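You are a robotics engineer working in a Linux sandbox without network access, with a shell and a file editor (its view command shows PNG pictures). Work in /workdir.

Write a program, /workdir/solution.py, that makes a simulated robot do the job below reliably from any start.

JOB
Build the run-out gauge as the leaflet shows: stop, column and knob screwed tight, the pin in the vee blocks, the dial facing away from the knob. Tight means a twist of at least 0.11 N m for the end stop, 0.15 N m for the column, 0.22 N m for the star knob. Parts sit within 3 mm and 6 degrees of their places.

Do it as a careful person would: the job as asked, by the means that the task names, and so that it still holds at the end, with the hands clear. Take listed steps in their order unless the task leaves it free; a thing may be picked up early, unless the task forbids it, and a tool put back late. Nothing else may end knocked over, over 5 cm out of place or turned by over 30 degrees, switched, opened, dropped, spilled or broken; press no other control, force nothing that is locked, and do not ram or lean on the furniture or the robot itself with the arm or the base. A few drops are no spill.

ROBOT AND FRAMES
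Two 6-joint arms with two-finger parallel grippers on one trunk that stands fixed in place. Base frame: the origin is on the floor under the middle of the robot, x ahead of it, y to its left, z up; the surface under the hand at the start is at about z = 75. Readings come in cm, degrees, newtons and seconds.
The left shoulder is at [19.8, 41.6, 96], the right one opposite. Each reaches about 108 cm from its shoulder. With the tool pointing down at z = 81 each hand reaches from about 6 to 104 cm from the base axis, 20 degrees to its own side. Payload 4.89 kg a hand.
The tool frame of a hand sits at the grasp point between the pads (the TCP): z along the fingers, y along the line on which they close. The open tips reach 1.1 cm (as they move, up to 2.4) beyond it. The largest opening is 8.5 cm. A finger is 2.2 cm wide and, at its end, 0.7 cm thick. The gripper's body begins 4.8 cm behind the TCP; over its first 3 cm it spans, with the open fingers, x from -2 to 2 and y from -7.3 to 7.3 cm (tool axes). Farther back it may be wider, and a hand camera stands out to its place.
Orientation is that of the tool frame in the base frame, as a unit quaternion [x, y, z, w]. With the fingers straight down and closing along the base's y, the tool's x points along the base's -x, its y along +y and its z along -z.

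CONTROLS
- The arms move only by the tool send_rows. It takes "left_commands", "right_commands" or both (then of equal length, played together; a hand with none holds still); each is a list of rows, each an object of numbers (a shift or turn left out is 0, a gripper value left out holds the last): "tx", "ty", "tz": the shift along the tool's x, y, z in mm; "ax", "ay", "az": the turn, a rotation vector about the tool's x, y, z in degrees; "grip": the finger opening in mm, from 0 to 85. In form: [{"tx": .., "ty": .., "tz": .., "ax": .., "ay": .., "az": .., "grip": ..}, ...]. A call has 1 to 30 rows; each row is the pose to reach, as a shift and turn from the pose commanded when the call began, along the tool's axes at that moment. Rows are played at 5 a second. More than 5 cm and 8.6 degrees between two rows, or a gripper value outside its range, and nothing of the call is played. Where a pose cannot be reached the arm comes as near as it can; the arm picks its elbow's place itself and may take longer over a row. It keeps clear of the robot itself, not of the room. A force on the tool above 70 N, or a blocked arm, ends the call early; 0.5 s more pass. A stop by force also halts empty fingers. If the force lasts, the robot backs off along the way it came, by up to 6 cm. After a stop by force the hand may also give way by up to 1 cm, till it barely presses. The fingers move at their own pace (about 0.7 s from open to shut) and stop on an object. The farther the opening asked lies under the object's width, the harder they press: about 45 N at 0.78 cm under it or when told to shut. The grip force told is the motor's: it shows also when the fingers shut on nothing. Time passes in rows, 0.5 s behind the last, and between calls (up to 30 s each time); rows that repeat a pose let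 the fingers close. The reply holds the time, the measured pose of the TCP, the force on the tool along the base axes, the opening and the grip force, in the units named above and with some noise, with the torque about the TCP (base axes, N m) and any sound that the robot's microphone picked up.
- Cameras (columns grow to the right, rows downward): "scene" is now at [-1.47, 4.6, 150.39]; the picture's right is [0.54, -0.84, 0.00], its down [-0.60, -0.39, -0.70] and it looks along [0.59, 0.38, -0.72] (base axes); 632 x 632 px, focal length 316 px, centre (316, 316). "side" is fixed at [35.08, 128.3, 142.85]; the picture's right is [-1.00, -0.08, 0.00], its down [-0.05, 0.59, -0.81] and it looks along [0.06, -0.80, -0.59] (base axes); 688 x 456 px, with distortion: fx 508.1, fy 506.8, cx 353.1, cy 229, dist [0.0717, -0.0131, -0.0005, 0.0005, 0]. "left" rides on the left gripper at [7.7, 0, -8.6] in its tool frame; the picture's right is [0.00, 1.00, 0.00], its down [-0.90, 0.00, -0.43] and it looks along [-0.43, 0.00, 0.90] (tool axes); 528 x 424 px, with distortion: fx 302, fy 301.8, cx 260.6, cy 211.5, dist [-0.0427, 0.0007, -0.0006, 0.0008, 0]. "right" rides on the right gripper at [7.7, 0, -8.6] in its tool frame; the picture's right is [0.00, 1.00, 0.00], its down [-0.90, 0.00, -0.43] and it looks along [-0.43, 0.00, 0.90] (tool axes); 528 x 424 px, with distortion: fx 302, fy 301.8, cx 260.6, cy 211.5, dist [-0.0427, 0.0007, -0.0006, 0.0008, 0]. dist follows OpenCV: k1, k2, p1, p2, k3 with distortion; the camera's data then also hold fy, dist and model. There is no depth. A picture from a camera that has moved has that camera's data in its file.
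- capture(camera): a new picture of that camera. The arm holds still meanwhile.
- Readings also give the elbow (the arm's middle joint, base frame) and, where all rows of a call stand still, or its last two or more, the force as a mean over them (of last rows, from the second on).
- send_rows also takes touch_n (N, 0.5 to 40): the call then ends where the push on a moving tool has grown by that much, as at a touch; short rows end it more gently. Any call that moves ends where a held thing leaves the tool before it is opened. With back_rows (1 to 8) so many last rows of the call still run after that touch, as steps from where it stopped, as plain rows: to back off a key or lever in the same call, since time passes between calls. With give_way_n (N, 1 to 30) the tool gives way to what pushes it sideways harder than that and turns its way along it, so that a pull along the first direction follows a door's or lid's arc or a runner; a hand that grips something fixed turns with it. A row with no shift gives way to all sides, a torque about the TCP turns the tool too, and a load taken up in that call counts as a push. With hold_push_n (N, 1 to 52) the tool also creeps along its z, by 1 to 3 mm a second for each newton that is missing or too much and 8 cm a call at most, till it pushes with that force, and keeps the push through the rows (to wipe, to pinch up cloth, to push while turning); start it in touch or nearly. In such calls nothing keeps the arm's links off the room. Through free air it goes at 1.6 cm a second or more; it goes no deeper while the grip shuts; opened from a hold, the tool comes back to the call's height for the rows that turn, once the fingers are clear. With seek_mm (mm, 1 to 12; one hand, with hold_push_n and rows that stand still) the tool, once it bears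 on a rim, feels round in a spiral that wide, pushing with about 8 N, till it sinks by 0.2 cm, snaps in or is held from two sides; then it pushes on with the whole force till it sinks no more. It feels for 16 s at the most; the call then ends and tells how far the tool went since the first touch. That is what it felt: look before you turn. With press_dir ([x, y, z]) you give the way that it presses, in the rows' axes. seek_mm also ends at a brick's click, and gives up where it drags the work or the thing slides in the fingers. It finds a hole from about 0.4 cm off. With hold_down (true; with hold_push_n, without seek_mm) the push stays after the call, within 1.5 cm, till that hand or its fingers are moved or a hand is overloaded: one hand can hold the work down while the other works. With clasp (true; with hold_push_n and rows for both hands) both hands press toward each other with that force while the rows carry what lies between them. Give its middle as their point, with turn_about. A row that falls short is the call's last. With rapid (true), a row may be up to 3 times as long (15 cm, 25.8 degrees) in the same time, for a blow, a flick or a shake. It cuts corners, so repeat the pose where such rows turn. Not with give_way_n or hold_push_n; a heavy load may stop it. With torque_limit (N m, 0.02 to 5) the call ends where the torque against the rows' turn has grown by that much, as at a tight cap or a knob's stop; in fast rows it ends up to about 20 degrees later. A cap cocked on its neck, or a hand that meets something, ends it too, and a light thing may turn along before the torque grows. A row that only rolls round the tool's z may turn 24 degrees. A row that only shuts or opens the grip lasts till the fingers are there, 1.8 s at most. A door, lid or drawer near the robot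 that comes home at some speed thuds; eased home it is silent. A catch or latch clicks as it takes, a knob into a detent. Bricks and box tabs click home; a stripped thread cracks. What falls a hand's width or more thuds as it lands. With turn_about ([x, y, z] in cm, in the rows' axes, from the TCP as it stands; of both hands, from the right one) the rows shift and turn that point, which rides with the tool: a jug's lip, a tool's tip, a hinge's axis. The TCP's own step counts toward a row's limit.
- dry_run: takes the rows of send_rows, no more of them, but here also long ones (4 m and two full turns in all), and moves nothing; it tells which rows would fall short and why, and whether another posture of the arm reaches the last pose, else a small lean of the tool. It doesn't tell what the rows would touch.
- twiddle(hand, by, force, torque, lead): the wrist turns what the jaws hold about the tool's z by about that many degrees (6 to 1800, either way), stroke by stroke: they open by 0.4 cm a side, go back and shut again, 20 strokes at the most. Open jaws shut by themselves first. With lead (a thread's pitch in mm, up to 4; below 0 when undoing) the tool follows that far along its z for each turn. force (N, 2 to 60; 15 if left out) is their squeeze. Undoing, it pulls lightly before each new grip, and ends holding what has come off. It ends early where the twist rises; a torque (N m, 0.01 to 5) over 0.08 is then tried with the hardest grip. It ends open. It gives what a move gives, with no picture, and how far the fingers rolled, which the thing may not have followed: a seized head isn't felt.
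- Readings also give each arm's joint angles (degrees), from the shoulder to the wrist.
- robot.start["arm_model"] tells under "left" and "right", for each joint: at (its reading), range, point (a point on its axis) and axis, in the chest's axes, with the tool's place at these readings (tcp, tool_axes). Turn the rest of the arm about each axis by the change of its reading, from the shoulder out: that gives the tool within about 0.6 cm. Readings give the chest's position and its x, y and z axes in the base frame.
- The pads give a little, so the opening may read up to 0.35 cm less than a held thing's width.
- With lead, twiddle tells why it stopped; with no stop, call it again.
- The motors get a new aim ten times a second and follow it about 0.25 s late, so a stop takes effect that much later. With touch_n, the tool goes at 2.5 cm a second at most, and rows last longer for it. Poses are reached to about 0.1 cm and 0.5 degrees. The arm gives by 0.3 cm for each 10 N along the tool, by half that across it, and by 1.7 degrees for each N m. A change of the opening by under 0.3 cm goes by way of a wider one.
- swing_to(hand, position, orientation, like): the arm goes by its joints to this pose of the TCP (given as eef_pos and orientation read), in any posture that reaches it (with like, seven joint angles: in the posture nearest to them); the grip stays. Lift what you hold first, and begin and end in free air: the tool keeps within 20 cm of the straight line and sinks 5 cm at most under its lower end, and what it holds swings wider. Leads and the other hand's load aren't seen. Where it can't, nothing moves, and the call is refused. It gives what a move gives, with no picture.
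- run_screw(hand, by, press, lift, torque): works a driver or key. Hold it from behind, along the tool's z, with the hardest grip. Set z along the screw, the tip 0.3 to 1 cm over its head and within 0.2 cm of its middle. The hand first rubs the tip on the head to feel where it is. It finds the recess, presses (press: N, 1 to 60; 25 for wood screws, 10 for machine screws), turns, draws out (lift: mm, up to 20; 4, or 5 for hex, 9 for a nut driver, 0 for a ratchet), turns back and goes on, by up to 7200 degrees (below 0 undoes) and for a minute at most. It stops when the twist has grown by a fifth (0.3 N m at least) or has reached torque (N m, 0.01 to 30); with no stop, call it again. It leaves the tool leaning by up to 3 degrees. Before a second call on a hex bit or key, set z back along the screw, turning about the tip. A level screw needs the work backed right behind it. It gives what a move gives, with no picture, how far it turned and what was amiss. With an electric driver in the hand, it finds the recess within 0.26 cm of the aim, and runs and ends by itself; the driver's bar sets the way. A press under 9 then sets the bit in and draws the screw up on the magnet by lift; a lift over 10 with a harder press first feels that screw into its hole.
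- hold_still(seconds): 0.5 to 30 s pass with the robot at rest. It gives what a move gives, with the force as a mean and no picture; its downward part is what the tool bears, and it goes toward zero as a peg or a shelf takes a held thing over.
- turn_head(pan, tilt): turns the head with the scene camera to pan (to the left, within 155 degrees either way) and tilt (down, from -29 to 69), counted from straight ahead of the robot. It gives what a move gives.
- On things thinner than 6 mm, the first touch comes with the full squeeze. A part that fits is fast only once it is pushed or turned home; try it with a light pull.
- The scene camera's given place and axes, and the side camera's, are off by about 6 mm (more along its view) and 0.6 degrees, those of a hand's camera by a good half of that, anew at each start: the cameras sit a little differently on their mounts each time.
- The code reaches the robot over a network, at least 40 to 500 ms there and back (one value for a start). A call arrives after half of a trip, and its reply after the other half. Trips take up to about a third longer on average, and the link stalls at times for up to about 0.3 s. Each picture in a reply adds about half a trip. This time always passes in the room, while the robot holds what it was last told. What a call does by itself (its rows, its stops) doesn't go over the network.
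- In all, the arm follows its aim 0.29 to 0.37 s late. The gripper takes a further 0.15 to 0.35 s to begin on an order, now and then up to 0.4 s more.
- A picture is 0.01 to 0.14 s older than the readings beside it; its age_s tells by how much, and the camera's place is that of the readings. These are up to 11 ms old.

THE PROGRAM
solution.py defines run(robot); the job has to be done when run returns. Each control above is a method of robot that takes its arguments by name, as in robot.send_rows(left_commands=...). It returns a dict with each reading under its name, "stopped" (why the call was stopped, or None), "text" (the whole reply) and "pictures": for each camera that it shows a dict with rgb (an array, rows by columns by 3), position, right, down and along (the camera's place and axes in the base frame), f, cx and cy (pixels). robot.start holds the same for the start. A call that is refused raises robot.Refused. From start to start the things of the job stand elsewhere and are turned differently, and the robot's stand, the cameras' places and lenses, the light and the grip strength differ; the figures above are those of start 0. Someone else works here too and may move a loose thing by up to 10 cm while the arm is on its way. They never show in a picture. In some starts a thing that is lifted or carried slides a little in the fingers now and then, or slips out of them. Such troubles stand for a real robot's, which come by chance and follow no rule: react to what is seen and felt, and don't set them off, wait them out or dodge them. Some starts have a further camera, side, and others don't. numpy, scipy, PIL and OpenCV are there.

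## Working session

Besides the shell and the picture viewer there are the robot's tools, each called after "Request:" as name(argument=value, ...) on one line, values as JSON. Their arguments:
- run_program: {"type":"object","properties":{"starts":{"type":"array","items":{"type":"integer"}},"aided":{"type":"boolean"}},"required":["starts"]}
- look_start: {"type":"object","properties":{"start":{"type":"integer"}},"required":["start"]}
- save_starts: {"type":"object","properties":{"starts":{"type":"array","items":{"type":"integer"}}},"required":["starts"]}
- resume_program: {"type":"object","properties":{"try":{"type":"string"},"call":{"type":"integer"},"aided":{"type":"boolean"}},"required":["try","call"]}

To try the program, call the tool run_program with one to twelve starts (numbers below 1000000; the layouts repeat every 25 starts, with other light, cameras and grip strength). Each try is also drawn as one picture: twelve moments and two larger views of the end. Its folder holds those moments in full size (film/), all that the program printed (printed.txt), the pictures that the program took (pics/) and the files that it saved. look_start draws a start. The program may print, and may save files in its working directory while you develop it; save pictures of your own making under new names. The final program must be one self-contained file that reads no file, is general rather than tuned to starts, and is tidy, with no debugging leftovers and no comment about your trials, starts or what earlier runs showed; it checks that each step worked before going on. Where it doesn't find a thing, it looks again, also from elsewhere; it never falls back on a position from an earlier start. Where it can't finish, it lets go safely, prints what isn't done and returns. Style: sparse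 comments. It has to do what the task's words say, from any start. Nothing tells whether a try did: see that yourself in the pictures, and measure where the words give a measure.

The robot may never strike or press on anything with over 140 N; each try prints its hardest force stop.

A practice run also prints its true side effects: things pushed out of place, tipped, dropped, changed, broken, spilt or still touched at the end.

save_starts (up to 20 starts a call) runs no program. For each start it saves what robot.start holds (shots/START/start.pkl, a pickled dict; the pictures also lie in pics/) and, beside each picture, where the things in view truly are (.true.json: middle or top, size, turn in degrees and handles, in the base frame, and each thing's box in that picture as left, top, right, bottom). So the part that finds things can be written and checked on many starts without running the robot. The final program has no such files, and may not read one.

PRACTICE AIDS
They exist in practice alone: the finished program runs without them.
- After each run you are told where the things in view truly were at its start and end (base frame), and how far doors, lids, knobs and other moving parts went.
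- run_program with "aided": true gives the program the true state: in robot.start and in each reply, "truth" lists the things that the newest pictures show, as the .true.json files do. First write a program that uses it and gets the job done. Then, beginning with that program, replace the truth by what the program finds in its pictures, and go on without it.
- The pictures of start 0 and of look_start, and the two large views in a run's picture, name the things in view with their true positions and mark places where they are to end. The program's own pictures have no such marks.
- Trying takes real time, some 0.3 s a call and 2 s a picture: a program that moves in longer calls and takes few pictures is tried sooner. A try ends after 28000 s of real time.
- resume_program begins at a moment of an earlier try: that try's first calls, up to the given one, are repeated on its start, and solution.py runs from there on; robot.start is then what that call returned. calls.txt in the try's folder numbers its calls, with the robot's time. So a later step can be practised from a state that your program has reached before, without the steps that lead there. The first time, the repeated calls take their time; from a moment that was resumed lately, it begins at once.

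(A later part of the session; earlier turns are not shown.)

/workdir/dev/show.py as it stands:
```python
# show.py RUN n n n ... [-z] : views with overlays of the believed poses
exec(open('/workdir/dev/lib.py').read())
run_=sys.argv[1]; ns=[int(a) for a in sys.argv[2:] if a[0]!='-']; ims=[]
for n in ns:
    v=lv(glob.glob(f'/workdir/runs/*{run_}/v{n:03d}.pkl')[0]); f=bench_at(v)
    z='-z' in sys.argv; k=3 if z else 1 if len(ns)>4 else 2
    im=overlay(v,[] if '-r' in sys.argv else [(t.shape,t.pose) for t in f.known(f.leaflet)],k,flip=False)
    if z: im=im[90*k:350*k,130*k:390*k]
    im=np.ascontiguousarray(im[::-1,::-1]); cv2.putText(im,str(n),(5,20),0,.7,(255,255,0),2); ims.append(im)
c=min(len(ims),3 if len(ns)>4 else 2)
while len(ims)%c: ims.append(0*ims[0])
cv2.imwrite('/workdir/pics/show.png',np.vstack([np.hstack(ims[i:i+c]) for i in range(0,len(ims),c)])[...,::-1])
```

View /workdir/pics/show.png

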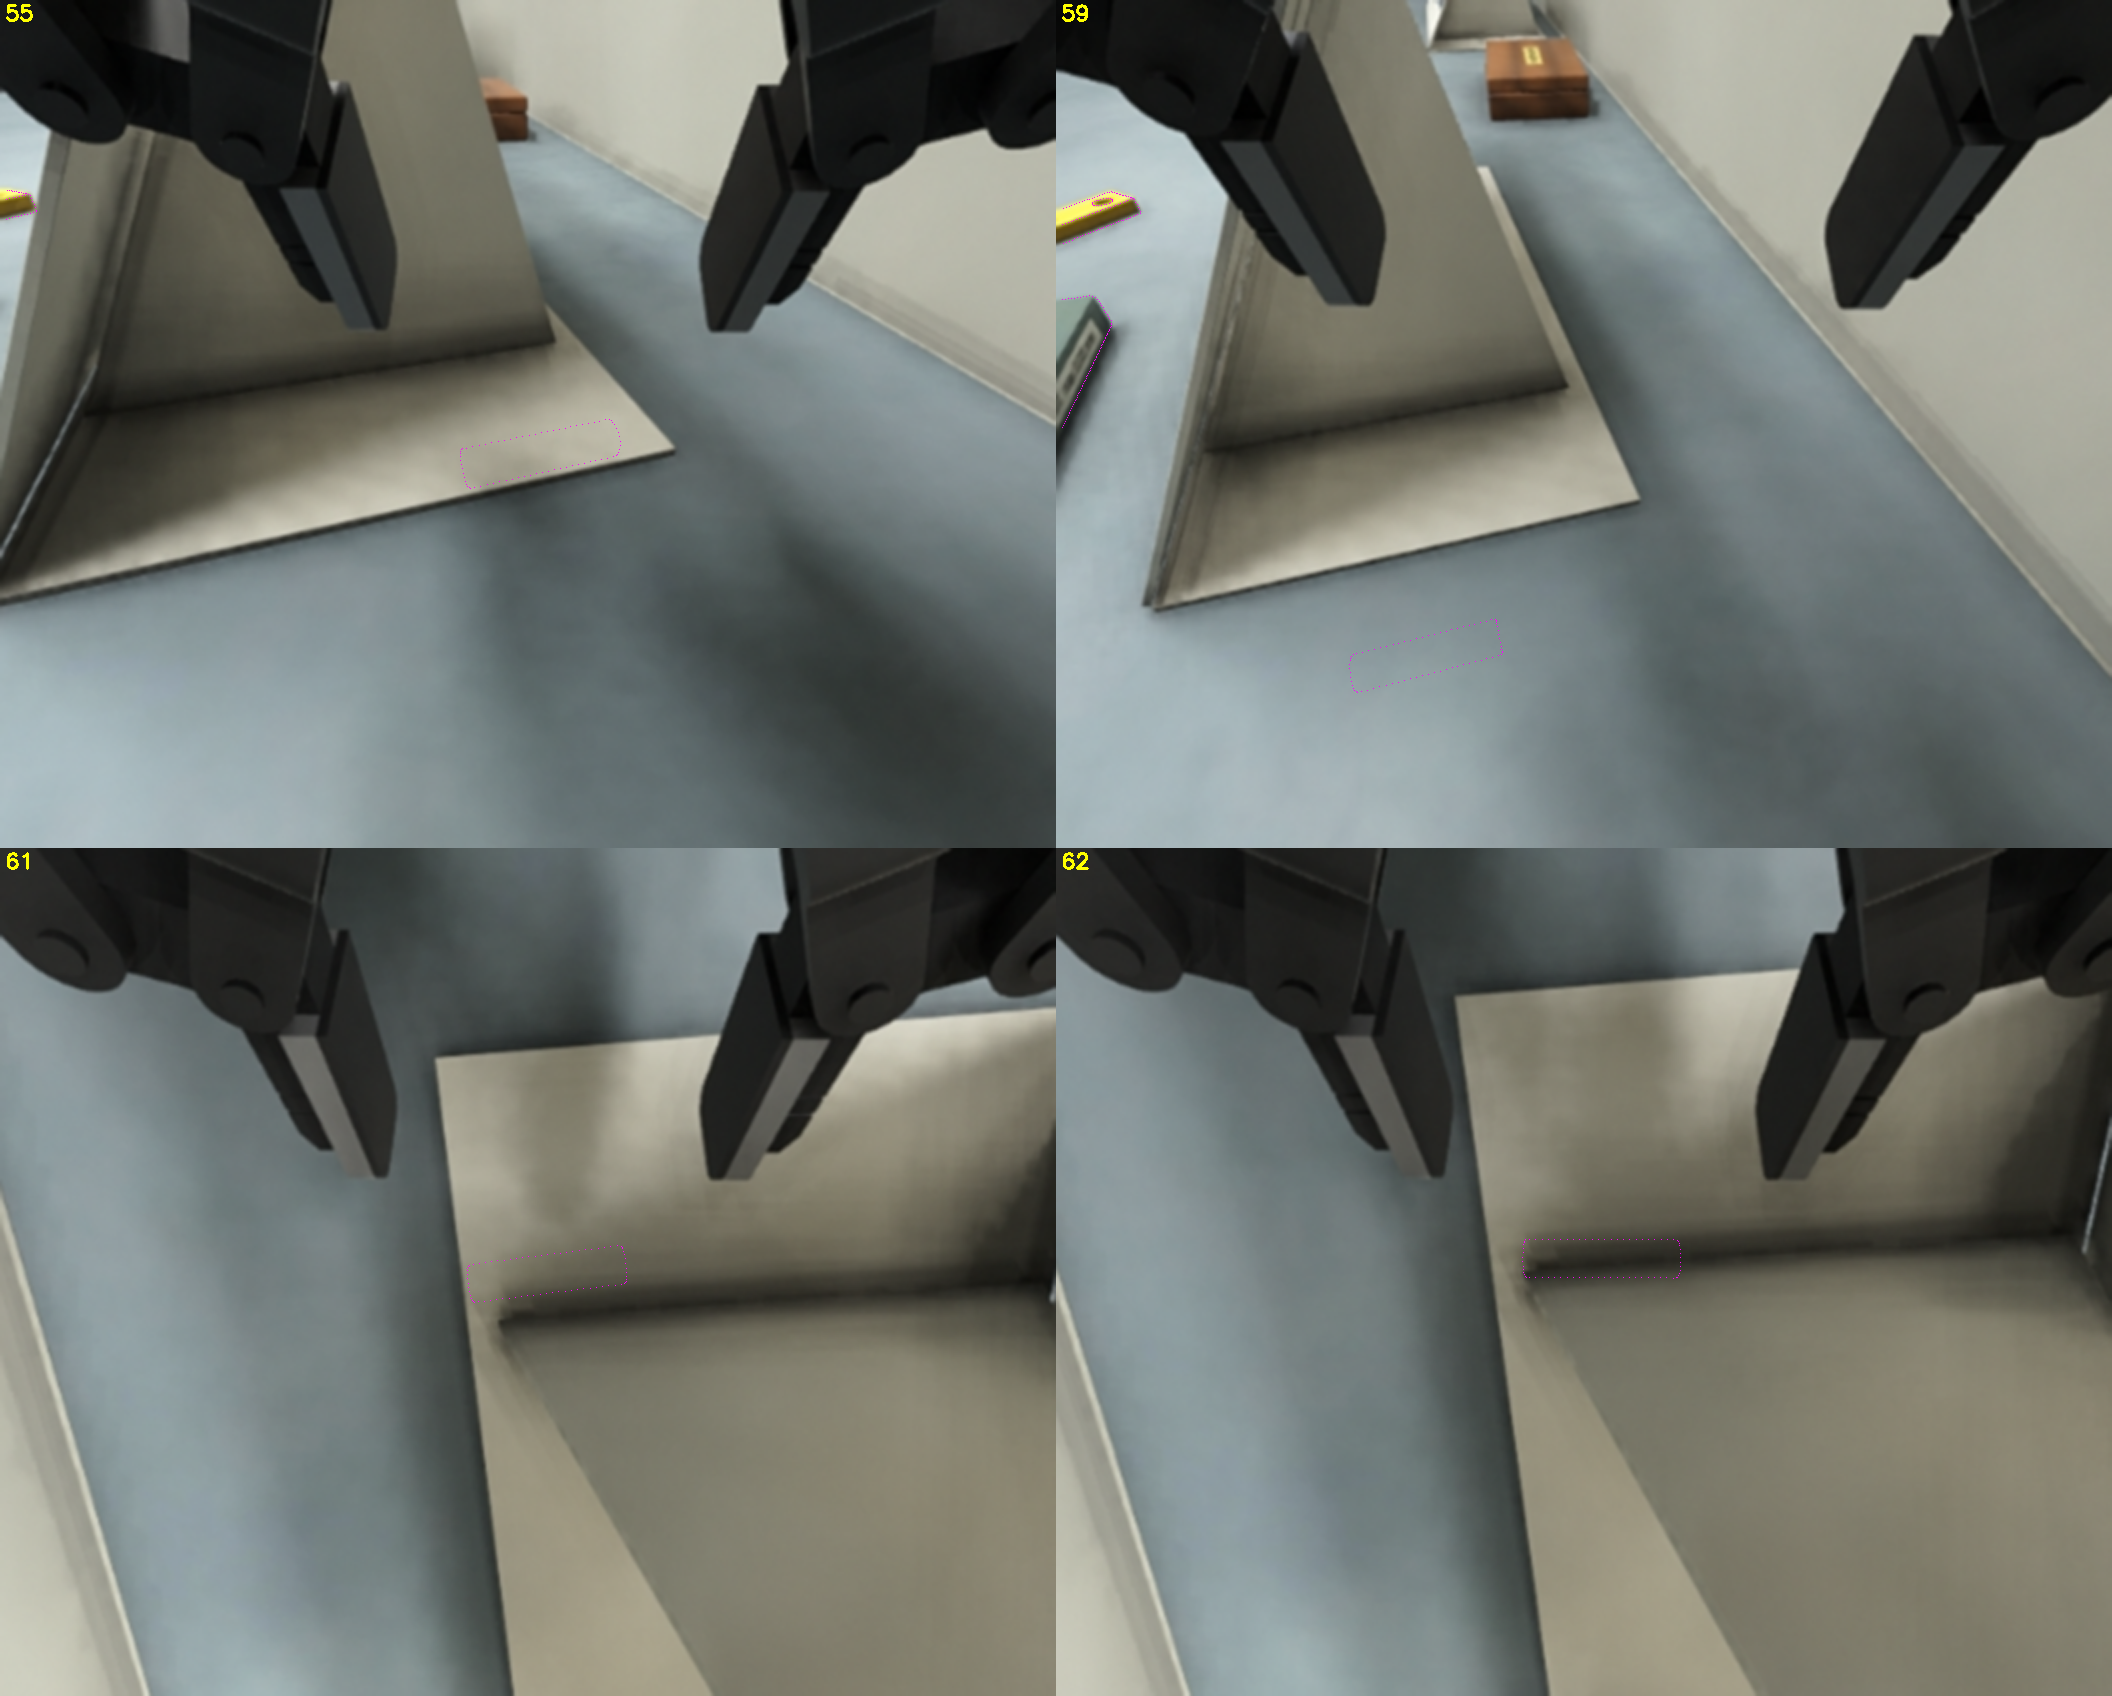

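```bash
cd /workdir && grep "FOUND" runs/017_start8/log.txt | egrep "leaflet|dial|holder"; awk '/==== PART dial/{f=1} f' runs/017_start8/log.txt | cut -c1-240 | head -50
```

```text
 150    445 FOUND parts holder (52.45 9.33 75.00 y-87.9 t0.0)
 150    445 FOUND leaflet (76.79 37.77 75.00 y-88.2 t0.0)
 150    445 FOUND dial indicator (73.55 19.01 75.30 y-56.1 t0.0)
 452   1414 ==== PART dial indicator (73.55 19.01 75.30 y-56.1 t0.0) seat (57.69 45.89 87.43 y92.9 t90.0) cpu 295
 452   1414   stroke left tilt 30 (71.55 16.18 77.58 y90.0 t150.0) -> (69.55 12.08 75.30 y-56.1 t0.0)
 455   1440   view 87 left (71.44 12.76 83.70 y90.2 t149.8)
 455   1440   nearby dial indicator r 1.2 score 0.25 0.25 (73.55 19.01 75.30 y-56.1 t0.0) -> (73.56 18.98 75.30 y-53.4 t0.0) TRUE c[72.1, 18.0, 76.1] z[75.3, 76.9] y-56 t90 d[1.46 0.98 0.  ]
 455   1440   nearby dial indicator r 7.5 score 0.20 0.20 (73.55 19.01 75.30 y-56.1 t0.0) -> (68.47 17.94 75.30 y-169.8 t0.0) TRUE c[72.1, 18.0, 76.1] z[75.3, 76.9] y-56 t90 d[-3.63 -0.06  0.  ]
 455   1440   stroke left tilt 45 (71.44 15.43 77.63 y90.0 t135.0) -> (69.56 12.06 75.30 y-53.4 t0.0)
 458   1454   view 88 left (71.52 10.40 82.58 y90.0 t135.0)
 458   1454   nearby dial indicator r 1.2 score 0.44 0.44 (73.56 18.98 75.30 y-53.4 t0.0) -> (73.55 18.97 75.30 y-56.3 t0.0) TRUE c[72.1, 18.0, 76.1] z[75.3, 76.9] y-56 t90 d[1.45 0.97 0.  ]
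 458   1454   stroke left tilt 30 (71.54 16.15 77.58 y90.0 t150.0) -> (69.55 12.04 75.30 y-56.3 t0.0)
 461   1467   view 89 left (71.55 12.64 83.66 y89.7 t149.9)
 461   1467   nearby dial indicator r 1.2 score 0.16 0.16 (73.55 18.97 75.30 y-56.3 t0.0) -> (74.05 18.53 75.30 y-60.4 t0.0) TRUE c[72.1, 18.0, 76.1] z[75.3, 76.9] y-56 t90 d[1.95 0.53 0.  ]
 461   1467   nearby dial indicator r 7.5 score 0.19 0.19 (73.55 18.97 75.30 y-56.3 t0.0) -> (68.52 18.03 75.30 y-169.3 t0.0) TRUE c[72.1, 18.0, 76.1] z[75.3, 76.9] y-56 t90 d[-3.58  0.03  0.  ]
 461   1467 >>> With the dial indicator: it is no longer where it was.
 464   1476   view 90 left (70.15 14.99 86.71 y-128.6 t157.8)
 467   1479   view 91 left (69.95 15.24 86.93 y-133.9 t157.1)
 467   1479   sweep dial indicator [90, 91] ['0.43 (73.57 19.02 75.30 y-56.2 t0.0)', '0.38 (73.57 19.06 76.90 y124.2 t180.0)', '0.38 (73.56 19.06 76.90 y124.2 t180.0)']
 467   1479   inspect dial indicator [73.55 18.97 75.3 ] True (73.57 19.02 75.30 y-56.2 t0.0)
 467   1479   stroke left tilt 30 (71.56 16.20 77.58 y90.0 t150.0) -> (69.57 12.09 75.30 y-56.2 t0.0)
 470   1514   view 92 left (71.52 12.66 83.71 y90.1 t150.5)
 470   1514   nearby dial indicator r 1.2 score 0.26 0.26 (73.57 19.02 75.30 y-56.2 t0.0) -> (73.57 18.98 75.30 y-53.5 t0.0) TRUE c[72.1, 18.0, 76.1] z[75.3, 76.9] y-56 t90 d[1.47 0.98 0.  ]
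 470   1514   nearby dial indicator r 7.5 score 0.18 0.18 (73.57 19.02 75.30 y-56.2 t0.0) -> (68.54 18.09 75.30 y-169.6 t0.0) TRUE c[72.1, 18.0, 76.1] z[75.3, 76.9] y-56 t90 d[-3.56  0.09  0.  ]
 470   1514   stroke left tilt 45 (71.44 15.43 77.63 y90.0 t135.0) -> (69.57 12.05 75.30 y-53.5 t0.0)
 473   1529   view 93 left (71.46 10.39 82.50 y89.7 t134.7)
 473   1529   nearby dial indicator r 1.2 score 0.45 0.45 (73.57 18.98 75.30 y-53.5 t0.0) -> (73.58 18.99 75.30 y-56.4 t0.0) TRUE c[72.1, 18.0, 76.1] z[75.3, 76.9] y-56 t90 d[1.48 0.99 0.  ]
 473   1529   stroke left tilt 30 (71.57 16.18 77.58 y90.0 t150.0) -> (69.58 12.06 75.30 y-56.4 t0.0)
 476   1543   view 94 left (71.52 12.80 83.64 y90.0 t150.1)
 476   1543   nearby dial indicator r 1.2 score 0.25 0.25 (73.58 18.99 75.30 y-56.4 t0.0) -> (73.55 18.98 75.30 y-55.6 t0.0) TRUE c[72.1, 18.0, 76.1] z[75.3, 76.9] y-56 t90 d[1.45 0.98 0.  ]
 476   1543   nearby dial indicator r 7.5 score 0.16 0.16 (73.58 18.99 75.30 y-56.4 t0.0) -> (68.46 18.02 75.30 y-170.1 t0.0) TRUE c[72.1, 18.0, 76.1] z[75.3, 76.9] y-56 t90 d[-3.64  0.02  0.  ]
 476   1543   stroke left tilt 30 (71.57 16.10 77.58 y90.0 t150.0) -> (69.55 12.05 75.30 y-55.6 t0.0)
 478   1559     send_rows {'touch_n': 8} |  | pos [71.47, 15.96, 77.92] F [-0.1, 0.1, 0.1] M [0.03, 0.02, 0.03] gap 7.88
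 482   1565     send_rows {'touch_n': 10} | row 3 (left): TOUCH | pos [71.46, 15.74, 78.13] F [-1.4, -2.0, 0.8] M [-0.02, 0.22, 0.06] gap 0.38
 487   1575   view 95 left (68.21 11.64 87.75 y-165.4 t177.2)
 490   1580   view 96 left (67.90 15.03 92.63 y114.6 t177.4)
 490   1580   sweep dial indicator [95, 96] ['0.17 (77.01 18.90 76.90 y106.8 t180.0)', '0.14 (74.52 16.83 75.30 y103.0 t0.0)', '0.13 (75.47 17.32 76.90 y-82.4 t180.0)']
 490   1580   inspect dial indicator [69.55 12.05 75.3 ] False (69.55 12.05 75.30 y-55.6 t0.0)
 493   1587   view 97 left (65.82 13.43 94.36 y154.6 t174.4)
 493   1587   sweep dial indicator [97] ['0.03 (76.17 -2.59 75.00 y66.4 t0.0)']
 496   1593   view 98 left (67.50 17.01 94.39 y157.9 t174.6)
 496   1593   sweep dial indicator [98] ['0.09 (73.47 -2.29 75.00 y6.7 t0.0)', '0.08 (73.50 -2.23 76.60 y-173.4 t180.0)', '0.08 (88.21 -2.42 75.00 y-48.4 t0.0)']
 499   1599   view 99 left (63.46 19.01 94.40 y158.2 t174.5)
 499   1599   sweep dial indicator [99] ['0.14 (55.02 15.99 81.20 y177.2 t180.0)', '0.06 (69.40 -2.21 75.00 y-7.6 t0.0)']
 502   1608   view 100 left (69.42 13.50 93.56 y-123.4 t164.3)
 502   1608   sweep dial indicator [100] ['0.14 (64.71 38.89 76.60 y103.0 t180.0)', '0.12 (64.75 38.71 76.60 y100.7 t180.0)']
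 505   1618   view 101 left (72.13 8.49 90.06 y-78.2 t144.6)
 505   1618   sweep dial indicator [101] ['0.31 (74.14 21.39 75.30 y-28.3 t0.0)', '0.25 (74.13 21.42 76.90 y154.9 t180.0)', '0.09 (79.65 49.05 75.30 y-9.9 t0.0)']
 508   1642   view 102 left (70.58 13.13 90.65 y-111.5 t157.5)
 511   1646   view 103 left (72.19 12.57 90.82 y-101.8 t157.5)
 511   1646   sweep dial indicator [102, 103] ['0.19 (74.18 21.46 75.30 y-23.2 t0.0)', '0.19 (73.01 19.13 76.90 y-30.8 t180.0)', '0.18 (74.35 21.41 76.90 y153.9 t180.0)']
 511   1646   inspect dial indicator [74.14 21.39 76.1 ] False (69.55 12.05 75.30 y-55.6 t0.0)
 511   1646   sweep dial indicator [101] ['0.09 (79.65 49.05 75.30 y-9.9 t0.0)', '0.06 (74.96 54.19 76.90 y174.1 t180.0)']
```

```bash
cd /workdir && python3 dev/show.py 017_start8 88 94 101 102
```

```text
(no output)
```

View /workdir/pics/show.png

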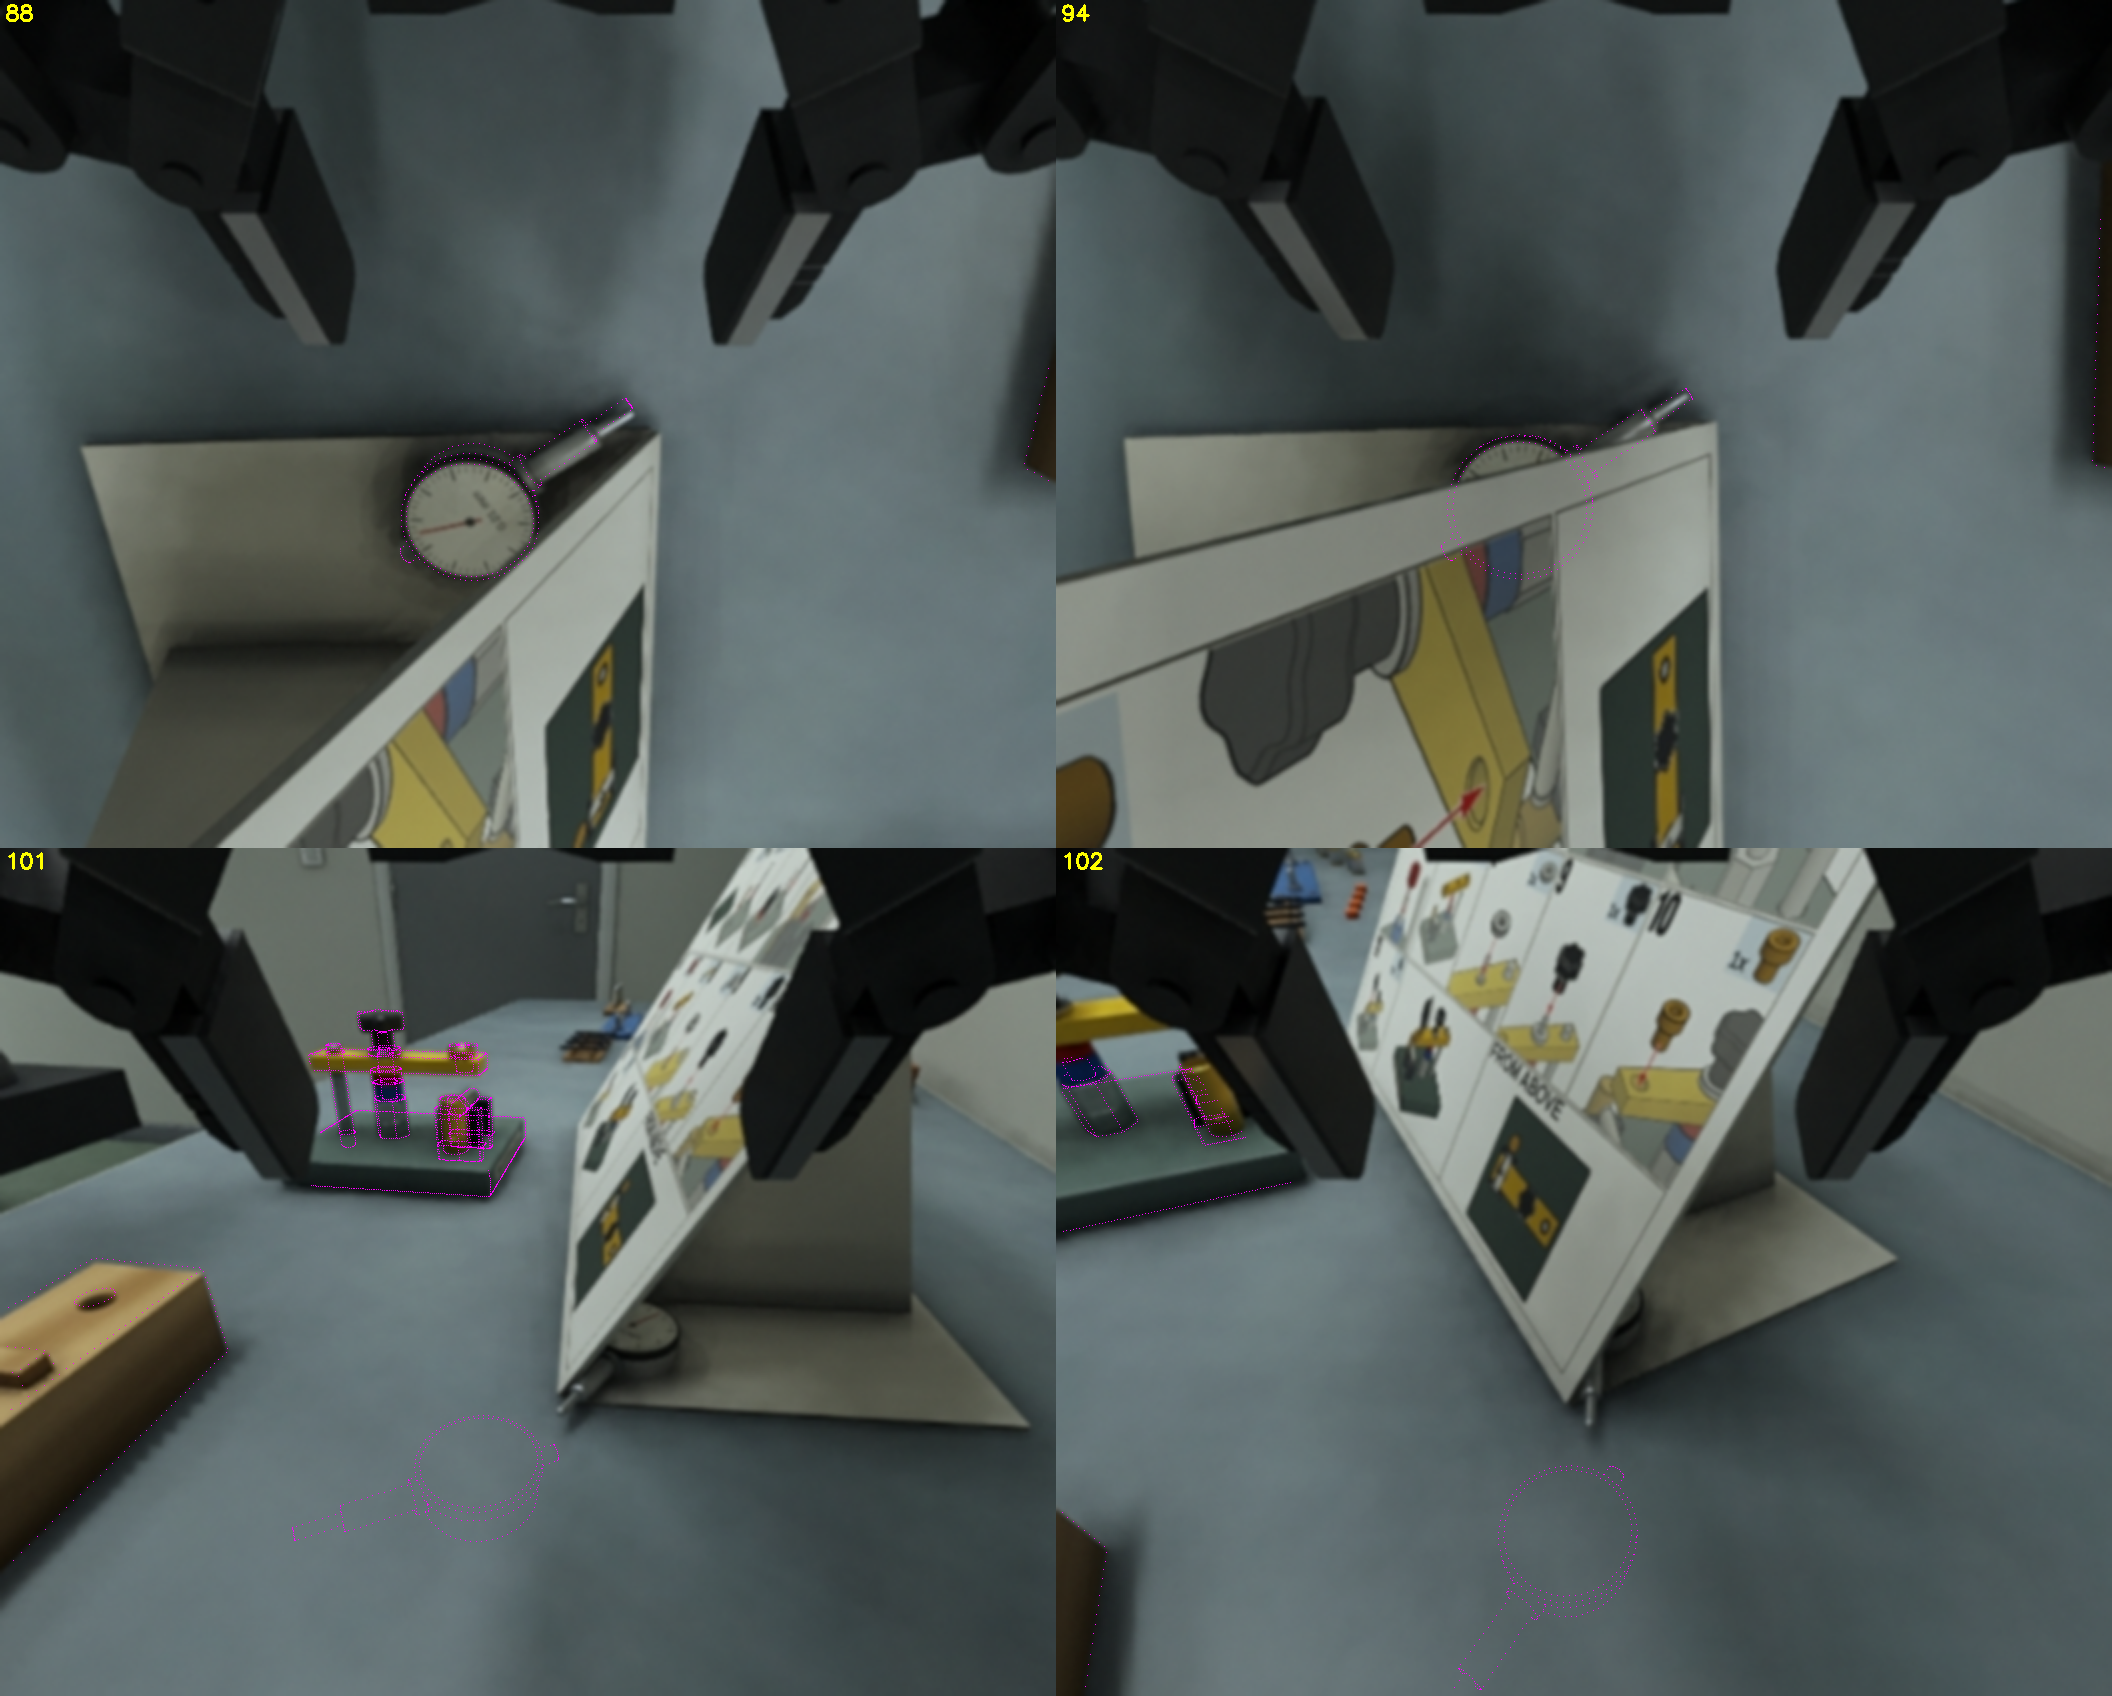

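```bash
cd /workdir && awk '/==== PART gauge arm/{f=1} f' runs/017_start21/log.txt | cut -c1-200 | grep -v "  view" | head -42
```

```text
 340    956 ==== PART gauge arm (98.64 6.27 75.00 y-7.6 t0.0) seat (81.94 -6.41 83.21 y-143.2 t0.0) cpu 166
 340    956   stroke left tilt 30 (98.52 13.36 77.68 y-60.0 t150.0) -> (91.71 10.27 75.00 y-7.6 t0.0)
 346    988   nearby gauge arm r 1.2 score 0.78 0.78 (98.64 6.27 75.00 y-7.6 t0.0) -> (98.55 6.31 75.00 y-7.7 t0.0) TRUE c[98.5, 6.3, 75.6] z[75.0, 76.2] y-8 t0 d[0.05 0.01 0.  ]
 346    988   stroke left tilt 30 (98.44 13.39 77.68 y-60.0 t150.0) -> (91.62 10.31 75.00 y-7.7 t0.0)
 348    997     send_rows {'touch_n': 8} |  | pos [98.37, 13.74, 78.18] F [0.5, 0.1, 0.7] M [0.01, -0.05, 0.02] gap 4.66
 350   1000     send_rows {} | row 1 (left): the held thing left the tool | pos [98.42, 13.58, 78.33] F [-0.5, 2.0, 4.6] M [0.02, 0.06, -0.01] gap 0.02
 351   1002     send_rows {'touch_n': 10} | row 3 (left): the held thing left the tool | pos [98.12, 13.8, 78.2] F [0.4, -0.3, -0.7] M [0.0, -0.02, 0.0] gap 0.02
 359   1017   sweep gauge arm [68, 69] ['0.74 (98.89 5.50 75.00 y-13.0 t0.0)', '0.62 (98.89 5.50 75.00 y166.9 t0.0)', '0.33 (97.93 1.36 75.00 y166.9 t0.0)']
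 359   1017   inspect gauge arm [91.62 10.31 75.  ] True (98.89 5.50 75.00 y-13.0 t0.0)
 359   1017   stroke left tilt 30 (98.16 10.22 77.29 y150.0 t150.0) -> (91.96 9.50 75.00 y-13.0 t0.0)
 362   1026   nearby gauge arm r 1.2 score 0.76 0.76 (98.89 5.50 75.00 y-13.0 t0.0) -> (98.88 5.49 75.00 y-13.1 t0.0) TRUE c[98.8, 5.6, 75.6] z[75.0, 76.2] y-13 t0 d[ 0.08 -0.11  0.  ]
 362   1026   stroke left tilt 30 (98.15 10.20 77.29 y150.0 t150.0) -> (91.95 9.49 75.00 y-13.1 t0.0)
 364   1035     send_rows {'touch_n': 8} |  | pos [97.9, 10.37, 77.67] F [0.4, 0.5, -0.3] M [0.0, 0.01, 0.01] gap 7.41
 368   1043     send_rows {'touch_n': 10} | row 5 (left): the held thing left the tool | pos [97.07, 10.72, 77.62] F [0.7, 0.1, 0.0] M [0.01, 0.04, -0.04] gap 0.01
 376   1056   sweep gauge arm [71, 72] ['0.74 (99.89 2.50 75.00 y-9.6 t0.0)', '0.62 (99.90 2.50 75.00 y170.3 t0.0)', '0.31 (100.98 8.93 75.00 y170.5 t0.0)']
 376   1056   inspect gauge arm [91.95  9.49 75.  ] True (99.89 2.50 75.00 y-9.6 t0.0)
 376   1056   stroke left tilt 30 (98.95 7.79 77.47 y150.0 t150.0) -> (92.96 6.50 75.00 y-9.6 t0.0)
 379   1065   nearby gauge arm r 1.2 score 0.76 0.76 (99.89 2.50 75.00 y-9.6 t0.0) -> (99.86 2.50 75.00 y-9.5 t0.0) TRUE c[99.8, 2.6, 75.6] z[75.0, 76.2] y-10 t0 d[ 0.06 -0.1   0.  ]
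 379   1065   stroke left tilt 30 (98.91 7.78 77.47 y150.0 t150.0) -> (92.94 6.50 75.00 y-9.5 t0.0)
 381   1072     send_rows {'touch_n': 8} |  | pos [98.66, 7.92, 77.79] F [0.6, 0.4, 0.7] M [-0.02, -0.02, 0.0] gap 6.49
 384   1078     send_rows {'touch_n': 10} | row 4 (left): the held thing left the tool | pos [98.53, 8.14, 78.09] F [-1.0, -0.1, 1.5] M [0.03, 0.03, -0.03] gap 0.0
 392   1091   sweep gauge arm [74, 75] ['0.75 (100.63 0.36 75.00 y-7.4 t0.0)', '0.61 (100.63 0.36 75.00 y172.5 t0.0)', '0.27 (101.46 6.83 75.00 y172.7 t0.0)']
 392   1091   inspect gauge arm [92.94  6.5  75.  ] True (100.63 0.36 75.00 y-7.4 t0.0)
 392   1091   stroke left tilt 30 (99.93 7.01 77.67 y135.0 t150.0) -> (96.63 7.29 75.00 y-7.4 t0.0)
 395   1099   nearby gauge arm r 1.2 score 0.69 0.69 (100.63 0.36 75.00 y-7.4 t0.0) -> (100.61 0.36 75.00 y-7.3 t0.0) TRUE c[100.5, 0.4, 75.6] z[75.0, 76.2] y-7 t0 d[ 0.11 -0.04  0.  ]
 395   1099   stroke left tilt 30 (99.90 7.01 77.67 y135.0 t150.0) -> (96.61 7.29 75.00 y-7.3 t0.0)
 397   1106     send_rows {'touch_n': 8} |  | pos [99.65, 7.36, 78.18] F [0.0, 0.4, 0.3] M [0.0, -0.02, 0.02] gap 4.82
 404   1117     send_rows {'touch_n': 10} | row 6 (left): the held thing left the tool | pos [99.18, 8.12, 77.91] F [-0.4, 0.4, -1.2] M [0.0, -0.04, -0.01] gap 0.01
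 412   1131   sweep gauge arm [77, 78] ['0.74 (100.79 -0.36 75.00 y-9.8 t0.0)', '0.64 (100.79 -0.36 75.00 y170.1 t0.0)', '0.31 (101.17 1.85 75.00 y170.1 t0.0)']
 412   1131   inspect gauge arm [96.61  7.29 75.  ] True (100.79 -0.36 75.00 y-9.8 t0.0)
 412   1131   stroke left tilt 30 (99.87 4.92 77.47 y150.0 t150.0) -> (96.79 6.57 75.00 y-9.8 t0.0)
 415   1139   nearby gauge arm r 1.2 score 0.76 0.76 (100.79 -0.36 75.00 y-9.8 t0.0) -> (100.79 -0.41 75.00 y-9.8 t0.0) TRUE c[100.7, -0.3, 75.6] z[75.0, 76.2] y-10 t0 d[ 0.09 -0.11  0.  ]
 415   1139   stroke left tilt 30 (99.87 4.87 77.47 y150.0 t150.0) -> (96.79 6.52 75.00 y-9.8 t0.0)
 417   1146     send_rows {'touch_n': 8} |  | pos [99.56, 5.03, 77.98] F [-0.8, -0.5, 0.1] M [-0.01, 0.01, 0.0] gap 6.44
 424   1157     send_rows {'touch_n': 10} | row 3 (left): the held thing left the tool | pos [99.56, 5.39, 78.03] F [1.0, 0.6, 1.0] M [0.03, -0.01, -0.01] gap 0.02
 432   1169   sweep gauge arm [80, 81] ['0.70 (100.39 -2.55 75.00 y-17.3 t0.0)', '0.61 (100.40 -2.55 75.00 y162.6 t0.0)', '0.28 (102.32 3.68 75.00 y162.9 t0.0)']
 432   1169   inspect gauge arm [96.79  6.52 75.  ] True (100.39 -2.55 75.00 y-17.3 t0.0)
 432   1169   stroke left tilt 45 (100.12 3.96 77.49 y135.0 t135.0) -> (96.39 4.38 75.00 y-17.3 t0.0)
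 435   1177   nearby gauge arm r 1.2 score 0.58 0.58 (100.39 -2.55 75.00 y-17.3 t0.0) -> (100.37 -2.61 75.00 y162.5 t0.0) TRUE c[100.3, -2.5, 75.6] z[75.0, 76.2] y-17 t0 d[ 0.07 -0.11  0.  ]
 435   1177   stroke left tilt 45 (100.12 3.90 77.49 y135.0 t135.0) -> (96.37 4.32 75.00 y162.5 t0.0)
 437   1185     send_rows {'touch_n': 8} |  | pos [99.72, 4.16, 77.77] F [-0.3, 0.4, -0.2] M [-0.04, 0.01, 0.02] gap 5.31
 439   1188     send_rows {} | row 2 (left): the held thing left the tool | pos [100.21, 4.1, 77.94] F [-0.7, 0.1, 0.9] M [0.01, 0.06, 0.01] gap 0.0
```

```bash
cd /workdir && awk '/==== PART stem bush/{f=1} f' runs/017_start2/log.txt | cut -c1-220 | head -64
```

```text
 379   1160 ==== PART stem bush (59.08 6.24 75.00 y-0.8 t0.0) seat (79.36 7.14 82.96 y64.5 t0.0) cpu 166
 379   1160   plan left grip 0 tilt 0 (59.08 6.24 78.67 y164.2 t180.0) seat (79.36 7.14 82.96 y4.5 t0.0)
 382   1165   view 71 left (59.12 6.30 85.55 y164.4 t179.8)
 382   1165   nearby stem bush r 1.2 score 0.71 0.71 (59.08 6.24 75.00 y-0.8 t0.0) -> (59.05 6.23 75.00 y-2.8 t0.0) TRUE c[59.0, 6.2, 76.0] z[75.0, 77.0] y32 t0 d[0.05 0.03 0.  ]
 382   1165   plan left grip 0 tilt 0 (59.05 6.23 78.67 y162.2 t180.0) seat (79.36 7.14 82.96 y4.5 t0.0)
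 384   1172     send_rows {'touch_n': 8} |  | pos [59.13, 6.25, 79.28] F [0.6, 0.2, 0.2] M [0.02, 0.0, 0.04] gap 3.58
 389   1180 >>> With the stem bush: the grasp failed.
 392   1183   view 72 left (57.99 6.15 87.71 y-173.9 t177.7)
 395   1188   view 73 left (58.85 7.46 87.68 y106.1 t177.2)
 395   1188   sweep stem bush [72, 73] ['0.35 (51.70 6.41 76.10 y179.2 t90.0)', '0.31 (53.10 5.22 76.10 y-77.9 t90.0)', '0.24 (52.89 7.38 76.10 y85.0 t90.0)']
 395   1188   inspect stem bush [59.05  6.23 75.  ] True (51.70 6.41 76.10 y179.2 t90.0)
 395   1188   plan left grip 0 tilt 30 (53.70 6.39 78.34 y-0.8 t150.0) STOPOVER (51.40 7.17 75.00 y-120.0 t0.0)
 398   1197   view 74 left (57.25 6.31 84.41 y-0.8 t149.9)
 398   1197   nearby stem bush r 1.2 score 0.45 0.45 (51.70 6.41 76.10 y179.2 t90.0) -> (54.77 6.48 76.10 y2.2 t90.0) TRUE c[52.7, 6.4, 76.0] z[74.2, 77.7] y62 t70 d[1.07 0.04 0.1 ]
 398   1197   plan right grip 0 tilt 45 (52.21 6.38 78.19 y2.2 t135.0) seat (79.36 7.14 82.96 y-70.5 t0.0)
 401   1218     send_rows {} | row 17 (right): the force on the tool passed its limit at 70 N (the readings are from after the stop) | pos [55.6, -79.0, 109.18] F [-3.4, 1.8, 2.1] M [-0.21, -0.37, -0.12] gap 8.52
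 401   1218 >>> With the stem bush: stopped in row 17 (right hand): the force on the tool passed its limit at 70 N (the readings are from after the stop); the commanded pose is now the measured one.
 404   1225   view 75 right (53.63 5.49 88.40 y-94.8 t176.5)
 407   1230   view 76 right (53.60 6.42 87.76 y-175.3 t177.7)
 407   1230   sweep stem bush [75, 76] ['0.32 (51.36 6.28 76.10 y-178.6 t90.0)', '0.31 (52.80 5.96 77.00 y-1.2 t180.0)', '0.27 (53.38 7.17 76.10 y66.1 t90.0)']
 407   1230   inspect stem bush [54.77  6.48 76.1 ] True (51.36 6.28 76.10 y-178.6 t90.0)
 407   1230   plan right grip 0 tilt 30 (53.36 6.33 78.34 y1.4 t150.0) STOPOVER (51.40 7.17 75.00 y120.0 t0.0)
 410   1236   view 77 right (68.33 4.33 103.38 y-143.2 t179.6)
 413   1240   view 78 right (76.28 5.83 91.38 y-143.6 t179.4)
 416   1245   view 79 right (71.49 11.04 86.95 y152.1 t179.2)
 419   1250   view 80 right (78.92 7.96 91.69 y66.4 t169.2)
 422   1256   view 81 right (67.69 11.00 89.68 y166.4 t160.5)
 425   1260   view 82 right (74.53 6.67 91.36 y-143.3 t179.5)
 428   1264   view 83 right (74.59 1.85 89.65 y-93.3 t160.8)
 431   1268   view 84 right (74.11 8.12 91.48 y-53.2 t179.7)
 434   1272   view 85 right (79.50 7.36 87.00 y-18.4 t179.5)
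 437   1276   view 86 right (78.53 4.63 97.73 y-53.4 t179.6)
 437   1276   base (75.07 9.31 74.96 y64.5 t0.0) -> (75.00 9.27 74.98 y65.1 t0.0)
 437   1276 CAL right 10 [-0.12  0.06 -0.67] [ 0.08  0.32 -0.09] (75.00 9.27 74.98 y65.1 t0.0)
 440   1282   view 87 right (56.90 6.43 84.30 y1.1 t150.2)
 440   1282   nearby stem bush r 1.2 score 0.42 0.42 (51.36 6.28 76.10 y-178.6 t90.0) -> (51.79 6.46 76.10 y174.2 t90.0) TRUE c[52.7, 6.4, 76.0] z[74.2, 77.7] y62 t70 d[ 0.09 -0.04  0.1 ]
 440   1282   plan right grip 0 tilt 45 (54.34 6.20 78.19 y174.2 t135.0) seat (79.31 7.15 82.98 y-69.9 t0.0)
 444   1294   view 88 right (59.29 5.66 83.15 y174.1 t135.0)
 444   1294   nearby stem bush r 1.2 score 0.38 0.38 (51.79 6.46 76.10 y174.2 t90.0) -> (53.29 7.33 76.10 y96.8 t90.0) TRUE c[52.7, 6.4, 76.0] z[74.2, 77.7] y62 t70 d[ 0.71 -0.07  0.1 ]
 444   1294   nearby stem bush r 2.686606874731851 score 0.38 0.38 (51.79 6.46 76.10 y174.2 t90.0) -> (53.29 7.33 76.10 y96.8 t90.0) TRUE c[52.7, 6.4, 76.0] z[74.2, 77.7] y62 t70 d[ 0.71 -0.07  0.1 ]
 444   1294   plan right grip 0 tilt 45 (53.60 4.78 78.19 y96.8 t135.0) seat (79.31 7.15 82.98 y-69.9 t0.0)
 447   1302   view 89 right (54.24 -0.09 83.27 y96.6 t135.1)
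 447   1302   nearby stem bush r 1.2 score 0.38 0.38 (53.29 7.33 76.10 y96.8 t90.0) -> (52.01 6.01 76.10 y-179.6 t90.0) TRUE c[52.7, 6.4, 76.0] z[74.2, 77.7] y62 t70 d[ 0.31 -0.38  0.1 ]
 447   1302   nearby stem bush r 2.686606874731851 score 0.38 0.38 (53.29 7.33 76.10 y96.8 t90.0) -> (52.01 6.01 76.10 y-179.6 t90.0) TRUE c[52.7, 6.4, 76.0] z[74.2, 77.7] y62 t70 d[ 0.31 -0.38  0.1 ]
 447   1302   plan right grip 0 tilt 30 (54.01 6.02 78.34 y0.4 t150.0) STOPOVER (51.40 7.17 75.00 y120.0 t0.0)
 451   1315   view 90 right (57.53 6.04 84.44 y0.4 t150.6)
 451   1315   nearby stem bush r 1.2 score 0.46 0.46 (52.01 6.01 76.10 y-179.6 t90.0) -> (54.82 6.50 76.10 y8.3 t90.0) TRUE c[52.7, 6.4, 76.0] z[74.2, 77.7] y62 t70 d[ 1.13 -0.05  0.1 ]
 451   1315   plan right grip 0 tilt 45 (52.28 6.13 78.19 y8.3 t135.0) seat (79.31 7.15 82.98 y-69.9 t0.0)
 454   1324   view 91 right (47.29 5.37 83.21 y8.3 t135.5)
 454   1324   nearby stem bush r 1.2 score 0.42 0.42 (54.82 6.50 76.10 y8.3 t90.0) -> (51.52 6.31 76.10 y-179.2 t90.0) TRUE c[52.7, 6.4, 76.0] z[74.2, 77.7] y62 t70 d[-0.18 -0.08  0.1 ]
 454   1324   plan right grip 0 tilt 30 (53.52 6.34 78.34 y0.8 t150.0) STOPOVER (51.40 7.17 75.00 y120.0 t0.0)
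 457   1332   view 92 right (56.98 6.40 84.31 y1.1 t150.2)
 457   1332   nearby stem bush r 1.2 score 0.43 0.43 (51.52 6.31 76.10 y-179.2 t90.0) -> (54.80 5.87 76.10 y-17.0 t90.0) TRUE c[52.7, 6.4, 76.0] z[74.2, 77.7] y62 t70 d[ 1.15 -0.24  0.1 ]
 457   1332 >>> With the stem bush: no grasp could be settled on.
 460   1338   view 93 right (54.62 4.61 87.72 y-95.7 t177.4)
 463   1343   view 94 right (53.57 5.60 87.70 y-175.6 t177.8)
 463   1343   sweep stem bush [93, 94] ['0.32 (51.34 6.31 76.10 y-178.2 t90.0)', '0.32 (51.34 6.34 76.10 y-179.8 t90.0)', '0.29 (53.29 7.12 76.10 y65.7 t90.0)']
 463   1343   inspect stem bush [54.8   5.87 76.1 ] True (51.34 6.31 76.10 y-178.2 t90.0)
 463   1343   plan right grip 0 tilt 30 (53.34 6.37 78.34 y1.8 t150.0) STOPOVER (51.40 7.17 75.00 y120.0 t0.0)
 467   1354   view 95 right (56.81 6.54 84.46 y2.1 t150.1)
 467   1354   nearby stem bush r 1.2 score 0.44 0.44 (51.34 6.31 76.10 y-178.2 t90.0) -> (51.81 6.57 76.10 y169.8 t90.0) TRUE c[52.7, 6.4, 76.0] z[74.2, 77.7] y62 t70 d[ 0.1  -0.01  0.1 ]
 467   1354   plan right grip 0 tilt 45 (54.34 6.12 78.19 y169.8 t135.0) seat (79.31 7.15 82.98 y-69.9 t0.0)
 471   1366   view 96 right (59.20 5.25 83.08 y169.8 t135.3)
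 471   1366   nearby stem bush r 1.2 score 0.40 0.40 (51.81 6.57 76.10 y169.8 t90.0) -> (53.56 5.33 76.10 y-80.7 t90.0) TRUE c[52.7, 6.4, 76.0] z[74.2, 77.7] y62 t70 d[ 0.7  -0.08  0.1 ]
```

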